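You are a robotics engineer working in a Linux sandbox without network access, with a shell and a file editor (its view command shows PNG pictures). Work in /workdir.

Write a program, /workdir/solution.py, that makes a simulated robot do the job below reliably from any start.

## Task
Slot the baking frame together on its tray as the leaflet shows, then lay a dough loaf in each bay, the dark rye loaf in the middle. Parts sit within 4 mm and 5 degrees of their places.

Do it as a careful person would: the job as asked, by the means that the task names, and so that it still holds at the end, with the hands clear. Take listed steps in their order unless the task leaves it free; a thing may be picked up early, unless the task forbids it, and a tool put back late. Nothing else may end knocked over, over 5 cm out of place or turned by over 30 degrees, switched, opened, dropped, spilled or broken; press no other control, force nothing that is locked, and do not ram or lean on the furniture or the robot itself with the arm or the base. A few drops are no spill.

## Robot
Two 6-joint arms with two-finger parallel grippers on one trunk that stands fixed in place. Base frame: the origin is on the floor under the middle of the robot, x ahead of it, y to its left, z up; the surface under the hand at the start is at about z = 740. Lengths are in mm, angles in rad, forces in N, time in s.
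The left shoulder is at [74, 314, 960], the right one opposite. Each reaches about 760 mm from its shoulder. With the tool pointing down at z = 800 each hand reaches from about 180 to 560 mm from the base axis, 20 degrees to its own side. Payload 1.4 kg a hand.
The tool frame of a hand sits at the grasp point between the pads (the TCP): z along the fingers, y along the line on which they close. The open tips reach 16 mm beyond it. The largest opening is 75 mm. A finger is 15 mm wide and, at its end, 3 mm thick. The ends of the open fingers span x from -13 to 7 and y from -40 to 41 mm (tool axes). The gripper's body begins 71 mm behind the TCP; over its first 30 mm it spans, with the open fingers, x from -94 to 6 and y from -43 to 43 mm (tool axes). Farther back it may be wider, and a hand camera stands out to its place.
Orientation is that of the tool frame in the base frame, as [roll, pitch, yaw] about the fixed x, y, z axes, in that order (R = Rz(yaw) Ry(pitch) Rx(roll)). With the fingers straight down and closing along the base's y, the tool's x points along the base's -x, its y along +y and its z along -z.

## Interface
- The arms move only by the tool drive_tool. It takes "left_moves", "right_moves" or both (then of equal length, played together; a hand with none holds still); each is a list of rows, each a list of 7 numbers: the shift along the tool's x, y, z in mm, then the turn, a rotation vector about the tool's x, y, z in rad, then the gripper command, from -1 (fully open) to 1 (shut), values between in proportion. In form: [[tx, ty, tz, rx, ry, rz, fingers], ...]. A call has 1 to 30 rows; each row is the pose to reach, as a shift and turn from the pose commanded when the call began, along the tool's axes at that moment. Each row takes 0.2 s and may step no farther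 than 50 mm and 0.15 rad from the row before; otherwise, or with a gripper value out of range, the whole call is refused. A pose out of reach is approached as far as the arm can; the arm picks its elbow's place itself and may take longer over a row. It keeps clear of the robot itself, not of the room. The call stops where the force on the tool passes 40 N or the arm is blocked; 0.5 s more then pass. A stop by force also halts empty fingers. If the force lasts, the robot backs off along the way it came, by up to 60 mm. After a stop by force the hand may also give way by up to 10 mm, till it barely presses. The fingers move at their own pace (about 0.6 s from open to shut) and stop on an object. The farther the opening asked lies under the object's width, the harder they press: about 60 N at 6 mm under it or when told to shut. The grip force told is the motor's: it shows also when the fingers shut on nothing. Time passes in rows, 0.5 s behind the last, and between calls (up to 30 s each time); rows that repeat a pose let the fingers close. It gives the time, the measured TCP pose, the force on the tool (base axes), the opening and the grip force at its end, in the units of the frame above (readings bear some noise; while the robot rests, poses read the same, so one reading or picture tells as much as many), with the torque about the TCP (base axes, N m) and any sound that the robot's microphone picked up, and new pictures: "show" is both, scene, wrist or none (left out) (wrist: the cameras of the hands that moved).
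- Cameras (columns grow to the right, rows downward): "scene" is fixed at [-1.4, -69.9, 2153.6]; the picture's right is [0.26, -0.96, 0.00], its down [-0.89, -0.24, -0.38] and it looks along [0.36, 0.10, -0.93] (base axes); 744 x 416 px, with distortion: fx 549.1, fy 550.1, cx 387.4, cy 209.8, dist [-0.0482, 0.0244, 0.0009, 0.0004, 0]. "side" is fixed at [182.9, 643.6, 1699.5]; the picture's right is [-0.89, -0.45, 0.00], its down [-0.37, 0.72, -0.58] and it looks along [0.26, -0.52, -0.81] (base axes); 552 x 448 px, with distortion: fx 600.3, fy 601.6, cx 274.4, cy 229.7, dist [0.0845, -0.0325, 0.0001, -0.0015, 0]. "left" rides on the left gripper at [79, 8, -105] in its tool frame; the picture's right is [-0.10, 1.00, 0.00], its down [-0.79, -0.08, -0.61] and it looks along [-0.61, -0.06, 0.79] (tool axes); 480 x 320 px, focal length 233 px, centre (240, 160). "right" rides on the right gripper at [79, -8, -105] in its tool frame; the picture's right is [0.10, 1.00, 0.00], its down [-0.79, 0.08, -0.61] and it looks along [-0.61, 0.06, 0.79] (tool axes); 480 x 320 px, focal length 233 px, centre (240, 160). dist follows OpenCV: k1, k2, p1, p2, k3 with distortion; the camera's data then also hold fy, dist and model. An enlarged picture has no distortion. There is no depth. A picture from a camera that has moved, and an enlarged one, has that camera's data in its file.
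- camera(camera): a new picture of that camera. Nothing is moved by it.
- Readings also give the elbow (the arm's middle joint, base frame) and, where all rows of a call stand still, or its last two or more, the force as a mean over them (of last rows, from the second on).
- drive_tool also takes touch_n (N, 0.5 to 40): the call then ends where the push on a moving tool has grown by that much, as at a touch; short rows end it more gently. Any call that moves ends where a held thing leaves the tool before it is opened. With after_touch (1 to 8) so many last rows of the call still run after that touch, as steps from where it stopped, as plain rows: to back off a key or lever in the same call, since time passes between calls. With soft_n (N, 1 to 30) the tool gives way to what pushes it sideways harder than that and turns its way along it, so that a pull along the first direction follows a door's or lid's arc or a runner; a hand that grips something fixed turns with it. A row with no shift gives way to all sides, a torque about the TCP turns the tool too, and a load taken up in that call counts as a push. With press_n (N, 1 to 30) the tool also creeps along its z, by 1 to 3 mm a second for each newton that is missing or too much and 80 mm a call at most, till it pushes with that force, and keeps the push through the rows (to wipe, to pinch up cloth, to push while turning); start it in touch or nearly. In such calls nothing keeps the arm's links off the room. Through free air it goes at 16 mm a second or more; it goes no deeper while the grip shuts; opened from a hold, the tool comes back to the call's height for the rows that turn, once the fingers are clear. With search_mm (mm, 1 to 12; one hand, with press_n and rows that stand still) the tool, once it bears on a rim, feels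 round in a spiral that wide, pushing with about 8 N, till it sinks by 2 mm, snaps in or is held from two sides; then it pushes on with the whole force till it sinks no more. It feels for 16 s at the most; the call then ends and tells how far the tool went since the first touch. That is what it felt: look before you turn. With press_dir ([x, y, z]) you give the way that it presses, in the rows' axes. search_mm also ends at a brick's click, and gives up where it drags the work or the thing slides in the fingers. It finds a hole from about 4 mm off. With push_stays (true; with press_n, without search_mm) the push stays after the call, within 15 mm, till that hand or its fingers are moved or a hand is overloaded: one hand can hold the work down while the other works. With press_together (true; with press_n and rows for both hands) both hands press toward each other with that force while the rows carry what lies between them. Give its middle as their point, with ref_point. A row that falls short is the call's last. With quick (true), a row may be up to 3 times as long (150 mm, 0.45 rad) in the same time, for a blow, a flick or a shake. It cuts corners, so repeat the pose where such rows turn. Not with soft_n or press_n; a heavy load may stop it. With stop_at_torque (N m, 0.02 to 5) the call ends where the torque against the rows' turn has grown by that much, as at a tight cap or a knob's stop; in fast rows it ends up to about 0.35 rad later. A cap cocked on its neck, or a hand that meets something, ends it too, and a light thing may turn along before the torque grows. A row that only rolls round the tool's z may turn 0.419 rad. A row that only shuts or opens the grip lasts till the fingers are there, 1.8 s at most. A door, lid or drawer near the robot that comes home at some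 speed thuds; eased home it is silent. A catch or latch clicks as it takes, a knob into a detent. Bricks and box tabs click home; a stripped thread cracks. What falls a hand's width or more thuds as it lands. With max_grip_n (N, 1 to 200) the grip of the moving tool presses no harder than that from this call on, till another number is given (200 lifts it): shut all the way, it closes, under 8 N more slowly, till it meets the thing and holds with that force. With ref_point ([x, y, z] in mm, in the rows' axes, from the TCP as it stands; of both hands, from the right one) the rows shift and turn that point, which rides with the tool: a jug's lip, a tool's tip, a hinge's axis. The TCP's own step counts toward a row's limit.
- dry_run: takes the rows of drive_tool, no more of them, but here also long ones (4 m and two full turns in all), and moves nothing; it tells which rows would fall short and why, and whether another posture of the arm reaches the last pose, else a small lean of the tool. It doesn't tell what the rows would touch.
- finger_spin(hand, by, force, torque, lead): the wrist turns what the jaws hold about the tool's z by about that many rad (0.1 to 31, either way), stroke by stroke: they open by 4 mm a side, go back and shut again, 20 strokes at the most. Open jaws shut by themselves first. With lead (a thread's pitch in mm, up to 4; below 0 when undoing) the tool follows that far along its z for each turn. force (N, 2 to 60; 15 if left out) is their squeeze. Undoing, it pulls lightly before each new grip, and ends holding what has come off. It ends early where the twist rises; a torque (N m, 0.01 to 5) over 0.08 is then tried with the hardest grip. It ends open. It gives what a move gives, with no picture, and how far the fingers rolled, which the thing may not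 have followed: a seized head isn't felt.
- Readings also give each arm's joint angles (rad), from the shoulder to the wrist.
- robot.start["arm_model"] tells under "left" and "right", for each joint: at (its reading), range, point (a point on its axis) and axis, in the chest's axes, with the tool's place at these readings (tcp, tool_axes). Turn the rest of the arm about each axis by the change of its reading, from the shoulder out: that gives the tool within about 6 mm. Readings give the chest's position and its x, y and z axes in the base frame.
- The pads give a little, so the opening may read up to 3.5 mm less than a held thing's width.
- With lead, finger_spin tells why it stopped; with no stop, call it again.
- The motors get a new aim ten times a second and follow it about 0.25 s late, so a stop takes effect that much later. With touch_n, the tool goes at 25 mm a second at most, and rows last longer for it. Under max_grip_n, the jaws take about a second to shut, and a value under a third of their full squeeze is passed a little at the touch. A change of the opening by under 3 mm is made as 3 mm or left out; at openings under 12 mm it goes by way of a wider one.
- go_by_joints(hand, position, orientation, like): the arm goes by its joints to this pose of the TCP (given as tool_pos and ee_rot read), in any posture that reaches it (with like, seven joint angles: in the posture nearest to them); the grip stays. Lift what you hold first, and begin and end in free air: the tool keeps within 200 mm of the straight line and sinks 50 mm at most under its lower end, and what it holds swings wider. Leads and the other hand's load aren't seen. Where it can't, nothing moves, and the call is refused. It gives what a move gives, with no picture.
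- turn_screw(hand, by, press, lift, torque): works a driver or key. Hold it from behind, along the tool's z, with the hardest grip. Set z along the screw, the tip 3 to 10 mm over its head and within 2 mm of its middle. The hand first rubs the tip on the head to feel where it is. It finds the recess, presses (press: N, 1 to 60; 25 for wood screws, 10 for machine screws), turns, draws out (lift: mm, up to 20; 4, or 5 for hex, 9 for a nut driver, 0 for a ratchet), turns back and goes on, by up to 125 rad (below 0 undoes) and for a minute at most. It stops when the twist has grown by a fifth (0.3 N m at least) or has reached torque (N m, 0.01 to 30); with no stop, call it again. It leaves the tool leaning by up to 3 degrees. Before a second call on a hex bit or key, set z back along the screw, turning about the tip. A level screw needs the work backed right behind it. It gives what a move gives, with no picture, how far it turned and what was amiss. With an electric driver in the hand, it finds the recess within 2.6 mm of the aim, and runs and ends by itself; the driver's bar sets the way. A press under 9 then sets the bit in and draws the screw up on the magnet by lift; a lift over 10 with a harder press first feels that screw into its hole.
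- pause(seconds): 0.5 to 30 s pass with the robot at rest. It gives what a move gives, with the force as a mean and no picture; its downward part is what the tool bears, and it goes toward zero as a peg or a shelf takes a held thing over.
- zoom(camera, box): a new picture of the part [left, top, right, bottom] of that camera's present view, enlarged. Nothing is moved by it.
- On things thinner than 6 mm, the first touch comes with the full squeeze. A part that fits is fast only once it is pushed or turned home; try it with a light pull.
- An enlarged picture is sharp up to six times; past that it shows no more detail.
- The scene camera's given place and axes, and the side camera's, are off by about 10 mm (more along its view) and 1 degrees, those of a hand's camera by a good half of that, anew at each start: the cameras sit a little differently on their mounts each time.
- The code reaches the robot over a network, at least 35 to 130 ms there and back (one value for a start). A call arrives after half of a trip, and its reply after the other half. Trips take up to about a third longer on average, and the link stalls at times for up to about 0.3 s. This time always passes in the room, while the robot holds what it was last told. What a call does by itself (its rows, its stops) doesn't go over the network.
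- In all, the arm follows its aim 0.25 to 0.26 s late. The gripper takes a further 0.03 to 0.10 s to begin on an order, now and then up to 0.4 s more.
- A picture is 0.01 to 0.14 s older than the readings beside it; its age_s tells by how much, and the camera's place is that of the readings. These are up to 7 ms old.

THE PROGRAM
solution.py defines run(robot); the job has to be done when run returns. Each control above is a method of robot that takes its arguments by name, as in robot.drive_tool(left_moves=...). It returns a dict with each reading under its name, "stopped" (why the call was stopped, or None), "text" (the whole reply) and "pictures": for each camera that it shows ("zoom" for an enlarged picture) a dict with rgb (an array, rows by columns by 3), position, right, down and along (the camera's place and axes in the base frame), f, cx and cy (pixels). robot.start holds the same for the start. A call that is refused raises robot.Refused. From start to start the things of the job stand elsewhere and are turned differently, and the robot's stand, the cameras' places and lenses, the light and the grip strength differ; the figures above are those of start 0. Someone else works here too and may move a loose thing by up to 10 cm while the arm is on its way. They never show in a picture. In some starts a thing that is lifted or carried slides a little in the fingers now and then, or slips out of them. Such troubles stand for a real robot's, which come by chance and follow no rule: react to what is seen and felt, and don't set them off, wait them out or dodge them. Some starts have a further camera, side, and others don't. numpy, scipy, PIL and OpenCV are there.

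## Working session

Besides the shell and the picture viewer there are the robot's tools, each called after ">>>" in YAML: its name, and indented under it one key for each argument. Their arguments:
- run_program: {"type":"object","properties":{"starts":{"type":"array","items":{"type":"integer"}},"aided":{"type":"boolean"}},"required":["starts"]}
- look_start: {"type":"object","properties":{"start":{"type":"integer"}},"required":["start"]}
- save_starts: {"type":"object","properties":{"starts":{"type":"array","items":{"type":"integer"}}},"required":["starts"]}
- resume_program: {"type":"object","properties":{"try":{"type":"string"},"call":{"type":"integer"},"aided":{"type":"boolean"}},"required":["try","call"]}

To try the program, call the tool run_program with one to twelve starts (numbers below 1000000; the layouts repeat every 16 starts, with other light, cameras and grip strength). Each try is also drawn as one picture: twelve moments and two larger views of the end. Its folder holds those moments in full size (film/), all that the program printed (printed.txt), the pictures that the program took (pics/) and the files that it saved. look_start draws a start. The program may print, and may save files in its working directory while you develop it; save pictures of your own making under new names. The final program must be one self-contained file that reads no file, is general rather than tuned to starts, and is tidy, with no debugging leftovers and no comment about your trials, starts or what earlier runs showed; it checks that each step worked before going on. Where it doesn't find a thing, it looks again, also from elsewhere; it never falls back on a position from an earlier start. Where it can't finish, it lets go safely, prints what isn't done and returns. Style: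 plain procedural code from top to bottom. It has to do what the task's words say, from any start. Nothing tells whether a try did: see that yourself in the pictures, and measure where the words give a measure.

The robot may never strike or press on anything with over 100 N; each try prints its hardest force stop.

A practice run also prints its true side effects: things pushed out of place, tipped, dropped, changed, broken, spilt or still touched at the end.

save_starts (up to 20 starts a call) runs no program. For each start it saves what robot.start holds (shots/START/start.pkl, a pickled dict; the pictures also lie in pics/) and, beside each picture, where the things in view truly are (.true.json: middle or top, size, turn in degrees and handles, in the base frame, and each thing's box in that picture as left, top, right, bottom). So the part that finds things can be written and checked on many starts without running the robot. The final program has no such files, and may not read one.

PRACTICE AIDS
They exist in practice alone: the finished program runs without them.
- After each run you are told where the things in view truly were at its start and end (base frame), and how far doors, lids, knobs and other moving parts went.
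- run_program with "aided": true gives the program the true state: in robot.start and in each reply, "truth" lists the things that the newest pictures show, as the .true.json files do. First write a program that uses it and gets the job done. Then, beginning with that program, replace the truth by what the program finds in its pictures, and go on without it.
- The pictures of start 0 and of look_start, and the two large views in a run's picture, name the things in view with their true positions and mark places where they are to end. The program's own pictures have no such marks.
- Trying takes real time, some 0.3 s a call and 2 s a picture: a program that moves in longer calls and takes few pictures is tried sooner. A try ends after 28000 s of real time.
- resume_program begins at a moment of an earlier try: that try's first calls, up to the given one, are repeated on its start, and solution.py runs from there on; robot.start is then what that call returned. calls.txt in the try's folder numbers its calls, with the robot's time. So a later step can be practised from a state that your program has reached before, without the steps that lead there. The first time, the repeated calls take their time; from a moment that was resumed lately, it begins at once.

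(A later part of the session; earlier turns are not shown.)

```bash
cd /workdir && cat dev/p7.py
```

```text
# ---------------------------------------------------------------- taking and putting

LOAF_PATS = (49.0, LOAF_RELEASE) * 3  # they stop a loaf rocking and keep it midway between the fingers
LOAF_PINCH = 46.5
LOAF_SHUT = 42.0  # fingers that are sent no farther than this can't overshoot their force and dent the dough
LOAF_LOOSE = 47.0  # fingers that stop wider than this have not got a proper hold
BOARD_RELEASE = THICK + 16
FLAT = np.array([1, 1, 0, 0, 0, 1])

# The heights at which a part is checked on its way down, how near it should be there, and how much height counts.
STAGES = {"long": ((22, 2.5, 0.3), (3.5, 1.3, 0.4)),
          "cross": ((HEIGHT + 6, 1.8, 0.3), (SLOT_DEPTH + 6, 1.3, 0.3)),
          "white": ((40, 2.0, 0.3), (0, 1.4, 0.6)),
          "rye": ((40, 2.0, 0.3), (0, 1.4, 0.6))}


def aligned(T, other):
    """T or its half turn, whichever points more like the other pose; the parts look the same either way round."""
    return T @ HALF_TURN if T[:3, 0] @ other[:3, 0] < 0 else T


def offset(thing, goal):
    return step_between(goal, aligned(placed(thing), goal))


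def let_go(world, arm, opening):
    thing, arm["held"] = arm["held"], None
    thing.update(T=placed(thing), parent=None, shape=SHAPES[thing["kind"]])
    set_fingers(world, arm, opening)


def withdraw(world, arm):
    if apply(arm["tool"]["T"], key_points(arm))[:, 2].min() < work_top(world) + 10:
        slide(world, arm, backed(arm["tool"]["T"], 40), 7, free=False)
    rise(world, arm)


def tighten(world, arm, force):
    """Narrows the fingers in small steps till they press with that force or are too close to have a loaf."""
    while arm["squeeze"] < force and arm["opening"] > 0.5 * LOAF_SIZE[1]:
        set_fingers(world, arm, arm["opening"] - 3.2)
        SAY("tightened %.1f w%.1f f%.1f" % (arm["opening"], arm["width"], arm["squeeze"]))  #DEV


def keeps_hold(world, arm):
    """Tells whether the thing is still between the fingers; if not, it is no longer known where it is."""
    thing = arm["held"]
    if thing and is_loaf(thing):
        tighten(world, arm, 1.2)
    if thing and not 0.55 < arm["width"] / thing["span"] < 1.3:
        SAY("DROPPED width %.1f" % arm["width"])  #DEV
        world["things"] = others_than(world, thing)
        let_go(world, arm, min(OPEN, arm["width"] + 12))
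        withdraw(world, arm)
    return arm["held"] is not None


def grip_pose(world, plan, height=0.0):
    """The tool's pose that high over its grip, or as low as the floor lets its open fingers go."""
    pose = stance(plan["thing"]) @ plan["take"]
    height = max(height, 1 - height_over_floor(world, apply(pose, plan["points"])))
    return raised(pose, height) if is_fallen(plan["thing"]) else backed(pose, height)


def approach(world, plan):
    """Brings the open fingers round the thing. Tells whether it was where it should be and they got there."""
    arm, thing = plan["arm"], plan["thing"]
    if not travel(world, arm, grip_pose(world, plan, 60), plan["opening"]):
        return False
    look(world, arm, [thing], [thing])
    pose = grip_pose(world, plan, 2)
    if not is_seen(thing) or pose_costs(world, arm, thing, pose[None], plan["points"], 0.02)[0] == np.inf:
        return False
    tips = apply(stance(thing) @ plan["take"], plan["points"])[:, 2].min()
    for height in (corners(thing)[:, 2].max() + 7 - tips, 0):
        slide(world, arm, grip_pose(world, plan, height), 8, height > 0)
        look(world, arm)
        if not is_seen(thing, 0.45 if height else 0.3):
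            return False
        pose = grip_pose(world, plan, height)
        settle(world, arm, pose, 1.6, 0.3 if height else 0.8, 4, height > 0)
        if not height: SAY("grip miss %.1f" % miss(arm, pose, 1))  #DEV
        if miss(arm, pose, 0.3 if height else 1) > 8:
            return False
    return True


def loose_opening(pose):
    """The opening at which fingers in that pose just don't squeeze a loaf."""
    return np.linalg.norm(pose[:3, 1] * np.take(LOAF_SIZE, (1, 1, 2))) + 2.5


def tuck(world, arm):
    """Gets the lower of two leaning fingers under a loaf's belly: nearly shut, they go right down to the floor."""
    pose = arm["tool"]["T"]
    set_fingers(world, arm, loose_opening(pose), max_grip_n=LOAF_SQUEEZE)
    height = height_over_floor(world, apply(pose, gripper_points(arm["opening"])))
    slide(world, arm, raised(pose, -height - 8), 3, free=False)


def shut_on_loaf(world, arm, squeeze):
    opening = LOAF_SHUT - 3 * abs(arm["tool"]["T"][2, 1])
    set_fingers(world, arm, opening, max_grip_n=squeeze)
    if arm["width"] > LOAF_LOOSE:
        SAY("regrip w%.1f" % arm["width"])  #DEV
        set_fingers(world, arm, LOAF_RELEASE)
        set_fingers(world, arm, opening)
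    SAY("shut %.1f w%.1f f%.1f" % (arm["opening"], arm["width"], arm["squeeze"]))  #DEV
    tighten(world, arm, squeeze / 2)


def take(world, plan):
    """Shuts the fingers on the thing. Tells whether it is now between them."""
    arm, thing = plan["arm"], plan["thing"]
    if not approach(world, plan):
        return False
    if is_loaf(thing):
        if leans_far(plan):
            tuck(world, arm)
        shut_on_loaf(world, arm, float(plan["squeeze"]))
    else:
        set_fingers(world, arm, 0, max_grip_n=200)
    slip = step_between(arm["tool"]["T"], stance(thing) @ plan["take"]) * (1, 0, 1, 0, 1, 0)
    thing.update(T=nudge(np.eye(4), slip) @ inverse(plan["held"]), parent=arm["tool"], span=plan["span"], level=False)
    if is_loaf(thing):
        shape, squash = thing["shape"], (1, (arm["width"] + 0.8) / LOAF_SIZE[1], 1)
        thing["shape"] = dict(shape, hull=shape["hull"] * squash, blocks=shape["blocks"] * squash)
    arm["held"] = thing
    DEV["held"] = inverse(plan["held"])  #DEV
    return keeps_hold(world, arm)


def ease_out(world, arm):
    """Begins to lift a board away from any neighbour that stands so close that it could be toppled."""
    board = arm["held"]
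    outline = apply(placed(board), box(np.linspace(-0.5, 0.5, 30) * LENGTH[board["kind"]], (0,), (5, HEIGHT - 5)))
    shifts = np.outer((0, -6, 6, -12, 12, -18, 18), unit(placed(board)[:3, 1] * (1, 1, 0)))
    gaps = [distance_to(t, outline + shifts[:, None]).min(1) for t in others_than(world, board) if t["kind"] in LENGTH]
    shift = shifts[np.min(gaps + [np.full(len(shifts), 22)], 0).argmax()]
    if shift.any() and not is_over_tray(world, board):
        SAY("ease out %s" % shift)  #DEV
        slide(world, arm, frame(shift + 20 * UP) @ arm["tool"]["T"], 6, free=False)


def watch(world, arm, around, widely=False):
    """Looks at the held thing and those around its goal, and follows what has slid. Tells whether all are there."""
    if not keeps_hold(world, arm):
        return False
    views = look(world, arm, [arm["held"]] + around, [arm["held"]] * widely)
    for thing in [t for t in [arm["held"]] + around if t["found"] < (0.45 if is_loaf(t) else 0.62) * t["shown"]]:
        before = dict(thing)
        follow_thing(world, views, thing, 6 if thing["parent"] else 3)
        SAY("stray %s %d/%d -> %d/%d %s" % (thing["kind"], before["found"], before["shown"], thing["found"], thing["shown"], fs(step_between(before["T"], thing["T"]))))  #DEV
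        if thing["found"] < max(before["found"] + 0.1 * before["shown"], 0.4 * thing["shown"]):
            thing.update(before)
    return all(is_seen(t) for t in around if t["kind"] != "cross" and t["shown"] > 60)


def guide(world, arm, aim, around, within, upward):
    """Brings the loaded tool to the pose that aim() tells, by trimming and looking. Tells whether it got near."""
    for _ in range(3):
        if not keeps_hold(world, arm) or (arm["tool"]["T"] - aim())[2, 3] > 9:
            return False
        if not (settle(world, arm, aim(), 0.55 * within, upward) and watch(world, arm, around)):
            return False
        SAY("z%d miss %.1f %s" % (placed(arm["held"])[2, 3], miss(arm, aim()), fs(step_between(aim() @ arm["held"]["T"], placed(arm["held"])))))  #DEV
        if miss(arm, aim()) < within:
            break
    return miss(arm, aim()) < within + 2


def skim(world, arm, pose):
    """Carries a loaf to above the pose just clear of the plank, so that it can't fall far. Tells whether it did."""
    first, last = arm["angles"], nearest_angles(arm, pose)[0]
    load = key_points(arm)
    poses = [true_pose(arm, first + share * (last - first)) for share in eased(250 * abs(last - first).max(), 28)]
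    poses = np.array([raised(T, TABLE + PLANK_SIZE[2] + 22 - apply(T, load)[:, 2].min()) for T in poses])
    points = np.vstack([gripper_points(arm["width"]), *np.linspace(load[:4], load[4:], 7)])
    cost = pose_costs(world, arm, arm["held"], poses, points, 0.02, 0).max()
    SAY("skim %.1f" % cost)  #DEV
    if cost > 5 or not slide(world, arm, poses[0], 10, free=False):
        return False
    short = max(0, (poses[0] - arm["tool"]["T"])[2, 3])
    SAY("short %.0f" % short)  #DEV
    path = [raised(T, height) for T, height in zip(poses, np.linspace(short, 0, len(poses)))]
    return follow(world, arm, [nearest_angles(arm, T)[0] for T in path], free=False)


def put(world, arm, goal, around):
    """Carries the held thing to the pose that goal() tells and lowers it there. Tells whether it got there.

    With no things around it, the goal is a spot on the bare table.
    """
    thing = arm["held"]

    def aim(height):
        pose = goal() @ inverse(thing["T"])
        if is_loaf(thing) and around:
            height += max(4, FRAME_TOP - apply(pose, FINGER_WAIST)[2])
        return raised(pose, max(height, goal()[2, 3] + 4 - apply(pose, gripper_points(arm["width"]))[:, 2].min()))

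    skimmed = is_loaf(thing) and not around and skim(world, arm, aim(0))
    if not ((skimmed or (keeps_hold(world, arm) and travel(world, arm, aim(0)))) and watch(world, arm, around, True)):
        return False
    SAY("in hand " + fs(step_between(DEV["held"], thing["T"])) + " w%.1f f%.1f" % (arm["width"], arm["squeeze"]))  #DEV
    if pose_costs(world, arm, thing, aim(4)[None], gripper_points(20), 0.02)[0] == np.inf:
        return False
    if not around:
        return slide(world, arm, aim(25), 8) and watch(world, arm, []) and slide(world, arm, aim(3), 4, free=False)
    for height, within, upward in STAGES[thing["kind"]]:
        if not (slide(world, arm, aim(height), 6) and guide(world, arm, lambda: aim(height), around, within, upward)):
            return False
    if thing["kind"] == "cross":
        if not dip(world, arm, aim(SLOT_DEPTH - 11)):
            return False
        SAY("dipped " + fs(step_between(raised(goal(), SLOT_DEPTH - 11), placed(thing))))  #DEV
        if not (slide(world, arm, aim(-2), 4, free=False) and watch(world, arm, around)):
            return False
        SAY("seated " + fs(step_between(goal(), placed(thing))))  #DEV
        return corners(thing)[::2, 2].max() - goal()[2, 3] < 12
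    return True


def release(world, arm, floor, around):
    """Lets go of the held thing just over its floor and draws back. Tells whether it is seen to rest there."""
    thing = arm["held"]
    let_go(world, arm, (LOAF_RELEASE if around else 64) if is_loaf(thing) else BOARD_RELEASE)
    if is_loaf(thing) and around:
        set_fingers(world, arm, *LOAF_PATS)
    thing["T"] = upright(*middle(thing)[:2], floor, yaw_of(thing["T"]))
    withdraw(world, arm)
    look(world, arm, [thing] + around, [thing])
    return is_seen(thing)


def set_down(world, arm):
    """Lowers what the hand holds till it rests on something, and lets go."""
    down = -arm["tool"]["T"][2, :3]
    depths = np.arange(0, max(1, height_over_floor(world, corners(arm["held"]))), 5)[:30]
    drive(world, arm, [tool_row((*depth * down, 0, 0, 0), arm["opening"]) for depth in depths], touch_n=15)
    arm.update(command=arm["angles"], anchored=False)
    arm["held"]["doubtful"] = True
    let_go(world, arm, min(OPEN, arm["width"] + 14))
    withdraw(world, arm)


def set_aside(world, arm, homes):
    """Puts what the hand holds on one of the homes, or on another free spot that it can reach."""
    thing = arm["held"]
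    spots = [spot @ end for spot in [*homes, *free_spots(world, thing)] for end in (np.eye(4), HALF_TURN)]
    if spots:
        costs = pose_costs(world, arm, thing, spots @ inverse(thing["T"]), gripper_points(arm["width"] + 16), 0.05)
        costs += [swing_cost(thing, placed(thing), spot) for spot in spots]
        costs += [np.linalg.norm(spot[:3, 3] - middle(thing)) / 200 for spot in spots]
        costs[2 * len(homes):] += 2
        spot = spots[costs.argmin()]
        SAY("set aside %.1f %s" % (costs.min(), fmt(spot)))  #DEV
        if costs.min() == np.inf:
            travel(world, arm, frame(spot[:3, 3] - middle(thing)) @ arm["tool"]["T"])
        elif put(world, arm, lambda: spot, []):
            release(world, arm, spot[2, 3], [])
    if keeps_hold(world, arm):
        set_down(world, arm)


def carry(world, plan, goal, around):
    """Takes a thing to its goal and lets go. If that fails, it ends on the table and all is looked over again."""
    arm, thing = plan["arm"], plan["thing"]
    grip = stance(thing) @ plan["take"]
    make_way(world, arm)
    if take(world, plan):
        home = upright(*placed(thing)[:3, 3], yaw_of(placed(thing)))
        if not is_loaf(thing):
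            ease_out(world, arm)
        for _ in range(3 if around else 1):
            if put(world, arm, lambda: goal() @ plan["end"], around) and release(world, arm, goal()[2, 3], around):
                SAY("left at " + fs(offset(thing, goal())))  #DEV
                return
            if not keeps_hold(world, arm):
                break
            SAY("PUT FAILED")  #DEV
            rise(world, arm)
            follow_work(world, arm)
        doubt_things(world)
        if keeps_hold(world, arm):
            set_aside(world, arm, [home if around else goal()])
    doubt_things(world)
    arm["failed"].append(grip)
    withdraw(world, arm)
    SAY("SEARCH")  #DEV
    search(world, ("tray", thing["kind"]))


def stand_up(world, plan, homes):
    """One hand holds a fallen board up; the other takes it over and sets it down on its edge."""
    board, giver, taker = plan["thing"], plan["arm"], plan["taker"]
    grip = board["T"] @ plan["take"]
    make_way(world, giver)
    if take(world, plan) and travel(world, giver, plan["pose"] @ inverse(board["T"])) and watch(world, giver, [], True):
        costs = takeover_costs(world, taker, board, [placed(board)], [inverse(board["T"])], homes, 0.1).ravel()
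        giver["held"] = dict(board)
        board.update(T=placed(board), parent=None)
        SAY("takeover %.1f" % costs.min())  #DEV
        takeover = dict(pick(grips_for(board, True), costs.argmin()), arm=taker, thing=board)
        SAY(desc(takeover))  #DEV
        if costs.min() < np.inf and take(world, takeover):
            let_go(world, giver, min(OPEN, 1.4 * plan["span"]))
            slide(world, giver, backed(giver["tool"]["T"], 60), free=False)
            make_way(world, taker)
< truncated lines 312-433 >
...slide(world, arm, raised(start, 40), 5)
    settle(world, arm, raised(start, 40), 1.0, 0.6, 4)
    for along in places:
        pose = station(along)[0]
        if along != places[0]:
            slide(world, arm, raised(arm["tool"]["T"], 9), 5, free=False)
            slide(world, arm, raised(pose, 9), 5, free=False)
        slide(world, arm, pose, 5, free=False)
        look(world, arm)
        settle(world, arm, pose, 1.0, 0.6, 4, free=False)
        SAY("nudge miss " + fs(step_between(pose, arm["tool"]["T"])))  #DEV
        if miss(arm, pose, 1) > 6:
            break
        pinch = (LOAF_PINCH if flat else LOAF_SHUT) * width_share(on_loaf(pose)[0])
        set_fingers(world, arm, *LOAF_PATS[:4 * flat], pinch, max_grip_n=LOAF_SQUEEZE)
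        if along == places[-1]:
            ahead = (arm["tool"]["T"] - pose)[:3, 3] @ goal[:3, 0] + on_loaf(pose)[0]
            pose = reach_into_bay(goal, R, apply(goal, (ahead, 0, LOAF_TIPS)))[0]
            if miss(arm, pose, 1) > 6:
                slide(world, arm, pose, 3, free=False)
            settle(world, arm, pose, 0.8, 0.5, 4, free=False)
            SAY("nudged " + fs(step_between(pose, arm["tool"]["T"])) + " w%.1f" % arm["width"])  #DEV
        set_fingers(world, arm, LOAF_RELEASE)
        set_fingers(world, arm, *LOAF_PATS)
    withdraw(world, arm)


def follow_work(world, arm):
    """Finds the tray again if it has been moved, and takes what stands on it along."""
    tray = of_kind(world, "tray")[0]
    if not is_seen(tray):
        views = fixed_views(world, QUARTERS[0])
        found = detect(views, "tray", [arm["held"]])
        if found:
            shift = aligned(found["T"], tray["T"]) @ inverse(tray["T"])
            for thing in [t for t in others_than(world, arm["held"]) if distance_to(tray, t["T"][:3, 3]) < 5]:
                thing["T"] = shift @ thing["T"]
                follow_thing(world, views, thing, 3)


# ---------------------------------------------------------------- the job

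FRAME = [("long", y) for y in SLOTS["cross"]] + [("cross", x) for x in SLOTS["long"]]
BAYS = [("white", 88.0), ("rye", 0.0), ("white", -88.0)]
PLACES = FRAME + BAYS
MOST_TRIES = 16
MOST_RIGHTINGS = 12
MOST_SWIVELS = 4
NAMES = {"long": "long side", "cross": "cross board", "white": "white loaf", "rye": "rye loaf"}


def place_on_tray(world, kind, at):
    """Where the leaflet has the part: at tells how far from the middle of the tray."""
    T = of_kind(world, "tray")[0]["T"]
    tray = upright(*T[:2, 3], TABLE + TRAY_FLOOR, yaw_of(T) % np.pi)
    return tray @ (upright(0, at, 0, 0) if kind == "long" else upright(at, 0, 0, np.pi / 2))


def lies_at(world, thing, kind, at):
    step = offset(thing, place_on_tray(world, kind, at))
    turned = np.linalg.norm(step[5 if is_loaf(thing) else 3:])
    return not thing["parent"] and np.hypot(step[0] / 1.5, step[1]) < 25 and turned < 0.6


def occupant(world, kind, at):
    return next((thing for thing in of_kind(world, kind) if lies_at(world, thing, kind, at)), None)


def misplacement(world, kind, at):
    """The step from the part's place on the tray to the part."""
    thing = occupant(world, kind, at)
    return offset(thing, place_on_tray(world, kind, at)) if thing and thing["level"] else np.full(6, np.inf)


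def is_within(step, share=1.0):
    """Whether a misplacement is within that share of what the task allows."""
    return np.hypot(*step[:2]) <= 4 * share and abs(step[5]) <= 5 * DEG * share


def goal_for(world, kind, at):
    """The part's place, adapted to the long sides that stand already."""
    goal = place_on_tray(world, kind, at)
    sides = [(y, occupant(world, "long", y)) for y in SLOTS["cross"] if kind != "long" or y != at]
    sides = [nudge(place_on_tray(world, "long", y), offset(t, place_on_tray(world, "long", y))) for y, t in sides if t]
    if kind == "long":
        return nudge(goal, 0.6 * step_between(goal, sides[0] @ upright(0, 2 * at, 0, 0)) * FLAT) if sides else goal
    if len(sides) < 2:
        return goal
    a, b = (apply(T, (at, 0, 0)) for T in sides)
    adapted = upright(*(a + b)[:2] / 2, goal[2, 3], np.arctan2(*(b - a)[[1, 0]]))
    return adapted @ frame((np.clip(step_between(adapted, goal)[0], -3, 3) * (kind in LOAVES), 0, 0))


def crosses_in(world):
    return sum(occupant(world, "cross", x) is not None for x in SLOTS["long"])


def is_seated(world, kind, at, slack):
    """Whether the part sits well enough to go on; slack widens the limit for a long side that can still swing."""
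    thing = occupant(world, kind, at)
    if not thing or not thing["level"]:
        return False
    if kind != "long" or crosses_in(world) > 1:
        return True
    step = offset(thing, goal_for(world, kind, at))
    slots_off = max(abs(step[0]), abs(step[1]) + SLOTS["long"][-1] * abs(step[5]))
    return slots_off < slack * (4.5 if crosses_in(world) else 1.7)


def homes_for(world, board):
    """The poses on the tray at which a board that is being stood up can be set down."""
    if board["kind"] != "long" or crosses_in(world):
        return []
    vacant = [goal_for(world, *place) for place in FRAME[:2] if not occupant(world, *place)]
    return vacant + [place_on_tray(world, "long", 0)]


def clear_way(world, board, cost):
    """Moves a long side over to the other place if that eases standing the board up. Tells whether it did try."""
    near, far = sorted(FRAME[:2], key=lambda place: distance_to(board, place_on_tray(world, *place)[:3, 3]))
    other, goal = occupant(world, *near), place_on_tray(world, *far)
    if not other or occupant(world, *far) or crosses_in(world):
        return False
    cleared = dict(world, things=others_than(world, other) + [dict(other, T=goal)])
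    plan = plan_direct(world, [other], goal, False)
    if plan["cost"] == np.inf or plan_handover(cleared, board, homes_for(cleared, board))["cost"] + 2 >= cost:
        return False
    SAY("== clear " + desc(plan))  #DEV
    carry(world, plan, lambda: place_on_tray(world, *far), of_kind(world, "tray"))
    return True


def right_board(world, board):
    """Makes one move toward standing a fallen board up. Tells whether it made one."""
    plan = plan_handover(world, board, homes_for(world, board))
    if clear_way(world, board, plan["cost"]):
        return True
    if plan["cost"] < np.inf:
        SAY("== stand up %s %s%.0f span %.0f %s" % (board["kind"], plan["arm"]["hand"], plan["cost"], plan["span"], fmt(plan["pose"])))  #DEV
        stand_up(world, plan, homes_for(world, board))
    return plan["cost"] < np.inf


def right_loaf(world, loaf):
    """Makes one move toward righting a loaf that fell on its back or into a wrong bay. Tells whether it made one."""
    bay = next((bay for bay in BAYS if lies_at(world, loaf, *bay) and middle(loaf)[2] < FRAME_TOP - 15), None)
    if not (loaf["overturned"] or (bay and bay[0] != loaf["kind"])):
        return False
    if bay and sideways(offset(loaf, goal_for(world, *bay))) > 3:
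        nudge_loaf(world, loaf, goal_for(world, *bay))
        look_again(world, loaf)
    elif not bay and (plan := plan_aside(world, loaf, END_GRIPS, 35))["cost"] < 25:
        SAY("== turn over %s %s" % (desc(plan), fmt(plan["spot"])))  #DEV
        turn_over(world, plan)
    elif (plan := plan_aside(world, loaf, bay_grips(loaf) if bay else GRIPS[loaf["kind"]], 6))["cost"] < np.inf:
        SAY("== aside %s %s" % (desc(plan), fmt(plan["spot"])))  #DEV
        carry(world, plan, lambda: plan["spot"], [])
        look_again(world, loaf)
    else:
        return False
    return True


def right_things(world, loaves_too):
    """Makes one move toward righting what has fallen. Tells whether it made one."""
    for thing in of_kind(world, *LENGTH) + of_kind(world, *LOAVES) * loaves_too:
        if world["rightings"] >= MOST_RIGHTINGS:
            break
        if right_loaf(world, thing) if is_loaf(thing) else is_fallen(thing) and right_board(world, thing):
            world["rightings"] += 1
            return True
    return False


def fetch(world, detour):
    """Moves a thing to the detour's spot, but turns a loaf toward the arm if the fingers would lean too far on it."""
    loaf = detour["thing"]
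    if is_loaf(loaf) and leans_far(detour) and not is_over_tray(world, loaf) and world["swivels"] < MOST_SWIVELS:
        if len(steps := plan_swivel(world, detour["arm"], loaf)) > 1:
            SAY("== swivel " + " ".join(step["note"] for step in steps))  #DEV
            world["swivels"] += 1
            swivel(world, steps)
            return
    carry(world, detour, lambda: detour["spot"], [])


def bring(world, kind, at):
    """Makes one move toward filling a place."""
    if lacking(world, (kind,)):
        search(world, ("tray", kind))
        if not of_kind(world, "tray") or is_seated(world, kind, at, 1):
            return
    if right_things(world, kind in LOAVES):
        return
    there, goal = occupant(world, kind, at), goal_for(world, kind, at)
    if there and kind == "long" and crosses_in(world):
        drag(world, there, goal, of_kind(world, "tray"))
        return
    if there and is_loaf(there) and middle(there)[2] < FRAME_TOP:
        nudge_loaf(world, there, goal)
        look_again(world, there)
        return
    used = [occupant(world, *place) for place in PLACES if place != (kind, at)]
    things = [t for t in others_than(world, *used) if t["kind"] == kind and stance(t)[2, 2] >= STANDING]
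    things = [there] if there else [t for t in things if is_over_tray(world, t)] or things
    if not things:
        return
    goal = raised(goal, LOAF_FALL * (kind in LOAVES))
    plan = plan_direct(world, things, goal, kind in LOAVES)
    SAY("== %s %s %s" % (kind, at, desc(plan)))  #DEV
    if plan["cost"] > 18:
        make_way(world, None)
        find_plank(world, overview(world))
        for thing in things:
            peek(world, handiest_arm(world, thing), middle(thing), 0, [thing])
        plan, detour = (planner(world, things, goal, kind in LOAVES) for planner in (plan_direct, plan_detour))
        SAY("== detour %s %s" % (desc(detour), fmt(detour.get("spot", goal))))  #DEV
        if detour["cost"] + 8 < plan["cost"]:
            fetch(world, detour)
            return
    if plan["cost"] < np.inf:
        around = of_kind(world, "tray") + [t for t in used if t and not is_loaf(t)]
        carry(world, plan, lambda: goal_for(world, kind, at), around)


def centre_frame(world):
    """Drags the assembled frame toward the middle of the tray, if it stands off that. Tells whether it did."""
    steps = {place: misplacement(world, *place) for place in FRAME}
    if world["drags"] >= 4 or all(is_within(step, 0.65 + 0.08 * world["drags"]) for step in steps.values()):
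        return False
    world["drags"] += 1
    worst = max((FRAME[2], FRAME[-1]), key=lambda p: np.hypot(*steps[p][:2]) + SLOTS["cross"][1] * abs(steps[p][5]))
    around = of_kind(world, "tray") + [occupant(world, *place) for place in FRAME if place != worst]
    drag(world, occupant(world, *worst), place_on_tray(world, *worst), around)
    return True


def touch_up(world):
    """Nudges the loaves that lie well off their places and the middle of their bays. Tells whether there were any."""
    crooked = [bay for bay in BAYS if occupant(world, *bay) and not is_within(misplacement(world, *bay), 0.72)
               and not is_within(offset(occupant(world, *bay), goal_for(world, *bay)), 0.3)]
    for place in crooked:
        nudge_loaf(world, occupant(world, *place), goal_for(world, *place))
    return bool(crooked)


def inspect(world):
    """Looks the work over closely with all cameras."""
    search(world, ("tray",))
    for tray in of_kind(world, "tray"):
        SAY("before  " + " ".join("%s(%.1f %.1f %.1f)" % (p[0][0], *(misplacement(world, *p)[[0, 1, 5]] / (1, 1, DEG))) for p in PLACES))  #DEV
        views = [peek(world, arm, middle(tray), 0, [tray]) for arm in world["arms"]]
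        make_way(world, None)
        refresh(world, views + fixed_views(world, surroundings([tray])))
        SAY("inspect " + " ".join("%s(%.1f %.1f %.1f)" % (p[0][0], *(misplacement(world, *p)[[0, 1, 5]] / (1, 1, DEG))) for p in PLACES))  #DEV


def assemble(world):
    """Fills the places in their order, and goes back to any whose part doesn't sit well."""
    tries = dict.fromkeys(PLACES + [None], 0)
    inspected = False
    while of_kind(world, "tray"):
        places = FRAME + sorted((bay for bay in BAYS if tries[bay] < MOST_TRIES), key=lambda bay: tries[bay] // 4)
        place = next((p for p in places if not is_seated(world, *p, 1 + 0.1 * min(8, tries[p]))), None)
        if place is None and not inspected:
            inspect(world)
            inspected = True
            continue
        tries[place] += 1
        if tries[place] > (MOST_TRIES if place else MOST_TRIES / 2):
            return
        inspected = False
        if place in FRAME:
            bring(world, *place)
        elif centre_frame(world):
            inspect(world)
        elif place:
            bring(world, *place)
        elif not touch_up(world):
            return


def report(world):
    if not of_kind(world, "tray"):
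        print("Not done: the tray was not found.")
        return
    steps = [(kind, at, misplacement(world, kind, at)) for kind, at in PLACES]
    SAY("FINAL " + " ".join("%s(%.1f %.1f %.1f)" % (k[0], s[0], s[1], s[5] / DEG) for k, _, s in steps))  #DEV
    undone = ["the %s %+.0f mm from the tray's middle" % (NAMES[kind], at)
              for kind, at, step in steps if not is_within(step)]
    if undone:
        print("Not in place: " + "; ".join(undone) + ".")
    else:
        print("The frame is together and the loaves are in their bays.")


def run(robot):
    start = robot.start
    world = dict(robot=robot, arms=[make_arm(start, hand) for hand in SIDE], things=[], planks=[], cameras=[],
                 drags=0, rightings=0, swivels=0, begun=False)
    for name in ("scene", "side"):
        if name in start["pictures"]:
            picture = start["pictures"][name]
            camera = node(camera_pose(picture), spread((8, 8, 15), 0.7), name=name, gains=colour_cast([picture]))
            camera["whole"] = make_view(picture, camera)
            world["cameras"].append(camera)
    DEV["w"] = world  #DEV
    try:
        make_way(world, None)
        calibrate_fixed(world)
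        for arm in world["arms"]:
            calibrate_arm(world, arm)
        if lacking(world, ("tray", "long", "cross")):
            search(world, ("tray", "long", "cross"))
        if of_kind(world, "tray"):
            ground = surroundings(of_kind(world, "tray", "long", "cross") + world["planks"], 20)
            world.update(ground=Delaunay(ground[:, :2]), begun=True)
            assemble(world)
    except (robot.Refused, np.linalg.LinAlgError) as trouble:
        print("Had to stop:", trouble)
        for arm in world["arms"]:
            if arm["held"]:
                set_down(world, arm)
    make_way(world, None)
    report(world)
```

```bash
cd /workdir && sed -n 310,440p dev/p7.py
```

```text
            slide(world, giver, backed(giver["tool"]["T"], 60), free=False)
            make_way(world, taker)
            if keeps_hold(world, taker):
                set_aside(world, taker, homes)
        else:
            withdraw(world, taker)
            make_way(world, giver)
            world["things"] = others_than(world, board)
    if keeps_hold(world, giver):
        world["things"] = others_than(world, board)
        travel(world, giver, grip)
        set_down(world, giver)
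    giver["failed"].append(grip)
    rise(world, giver)
    SAY("SEARCH")  #DEV
    search(world, ("tray", board["kind"]))


def swivel(world, steps):
    """Turns a loaf where it lies, between open fingers."""
    arm, loaf = steps[0]["arm"], steps[0]["thing"]
    make_way(world, arm)
    if approach(world, steps[0]):
        for step in steps[1:]:
            arm["opening"] = 64.0
            slide(world, arm, grip_pose(world, step), 12, free=False)
        set_fingers(world, arm, OPEN)
    withdraw(world, arm)
    look_again(world, loaf)


def turn_over(world, plan):
    """Lifts an overturned loaf by one end, so that it hangs, and trails it down onto its flat side."""
    loaf, arm, spot = plan["thing"], plan["arm"], plan["spot"]
    grip, pose = stance(loaf) @ plan["take"], raised(spot, 4) @ plan["end"] @ plan["held"]
    ahead = (apply(pose, 12 * UP) - spot[:3, 3]) * (1, 1, 0)
    height = 36 + np.linalg.norm(ahead)
    arc = [frame(100 * (share - 1) * unit(ahead) + height * (1 - share ** 2) * UP) @ pose for share in eased(130, 7)]
    make_way(world, arm)
    if take(world, plan):
        loaf["T"] = frame((0, 0, 32), turn((0, np.pi / 2, 0))) @ frame(-UP * LOAF_SIZE[2] / 2)
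        if travel(world, arm, arc[0]) and slide(world, arm, arc[0], 6):
            follow(world, arm, [nearest_angles(arm, T)[0] for T in arc], free=False)
            loaf["T"] = inverse(plan["held"])
    if keeps_hold(world, arm):
        set_down(world, arm)
    arm["failed"].append(grip)
    withdraw(world, arm)
    look_again(world, loaf)


def drag(world, board, goal, around):
    """Shifts the assembled frame on the tray by one of its cross boards."""
    plan = plan_move(world, board, board["T"], goal, snug=True)
    SAY("== drag " + desc(plan) + fs(offset(board, goal)))  #DEV
    if plan["cost"] == np.inf:
        return
    arm = plan["arm"]

    def aim():
        return raised(aligned(goal, placed(board)), 2) @ inverse(board["T"])

    make_way(world, arm)
    if take(world, plan) and slide(world, arm, aim(), 3, free=False):
        guide(world, arm, aim, around, 1.2, 0.45)
    if keeps_hold(world, arm):
        let_go(world, arm, THICK + 12)
    withdraw(world, arm)
    look(world, arm, around, [board] + [t for t in around if t["kind"] != "tray"])


def reach_into_bay(goal, R, point):
    """The tool, turned by R, with its tips as near the point as the bay allows, and its widest opening there."""
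    x, _, z = apply(inverse(goal), point)
    pose = frame(apply(goal, (x, 0, z)) - R @ (-1, 0, 16), R)
    pose = raised(pose, max(0, FRAME_TOP - apply(pose, FINGER_WAIST)[2]))
    outline = np.vstack([np.linspace((6, 0, 16), (6, 0, -24), 20), np.linspace((-8, 0, 16), (-35, 0, -24), 20)])
    x, _, z = apply(inverse(goal) @ pose, outline).T
    x, end = x[z < HEIGHT + 1], SLOTS["cross"][1] - THICK / 2 - 2.5
    shift = np.clip(0, -end - x.min(initial=0), end - x.max(initial=0))
    return frame(shift * goal[:3, 0]) @ pose, LOAF_RELEASE + min(12, 0.4 * (apply(pose, FINGER_WAIST)[2] - FRAME_TOP))


def sideways(step):
    """How far a loaf that is off its place by this step stands out toward a side of its bay."""
    return abs(step[1]) + 25 * abs(step[5])


def nudge_loaf(world, loaf, goal):
    """Reaches into the bay on both sides of a loaf, pinches it lightly and slides it to the bay's middle.

    A loaf that is propped on the frame is taken by its upper half. One that lies to a side is first pinched
    straight at several places, beginning at the end beside which the fingers find most room.
    """
    grips = grips_for(loaf, True)
    ways = ways_to_take(world, loaf, raised(goal, 40), dict(grips, cost=25 * (grips["take"][:, 2, 0] + 0.15) ** 2))
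    plan, step = plan_move(world, loaf, goal, raised(goal, LOAF_FALL), True, ways), offset(loaf, goal)
    SAY("== nudge " + desc(plan) + fs(step))  #DEV
    if plan["cost"] == np.inf:
        return
    arm, R = plan["arm"], (goal @ plan["end"] @ plan["held"])[:3, :3]
    lying = aligned(stance(loaf), goal)

    def station(along):
        return reach_into_bay(goal, R, apply(lying, (along, 0, LOAF_TIPS)))

    def on_loaf(pose):
        return apply(inverse(lying) @ pose, (-1, 0, 16))

    flat = loaf["level"] or loaf["overturned"]
    if not flat:
        places = [20 * np.sign(lying[2, 0])]
    elif sideways(step) > 3:
        ends = {end: on_loaf(station(38 * end)[0]) for end in (-1, 1)}
        end = min(ends, key=lambda e: abs(ends[e][1]) + width_share(ends[e][0]) * LOAF_SIZE[1] / 2)
        places = [38 * end, 22 * end, -22 * end, 0]
    else:
        places = [0]
    start, opening = station(places[0])
    make_way(world, arm)
    if not travel(world, arm, raised(start, 40), opening):
        return
    look(world, arm)
    slide(world, arm, raised(start, 40), 5)
    settle(world, arm, raised(start, 40), 1.0, 0.6, 4)
    for along in places:
        pose = station(along)[0]
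        if along != places[0]:
            slide(world, arm, raised(arm["tool"]["T"], 9), 5, free=False)
            slide(world, arm, raised(pose, 9), 5, free=False)
        slide(world, arm, pose, 5, free=False)
```

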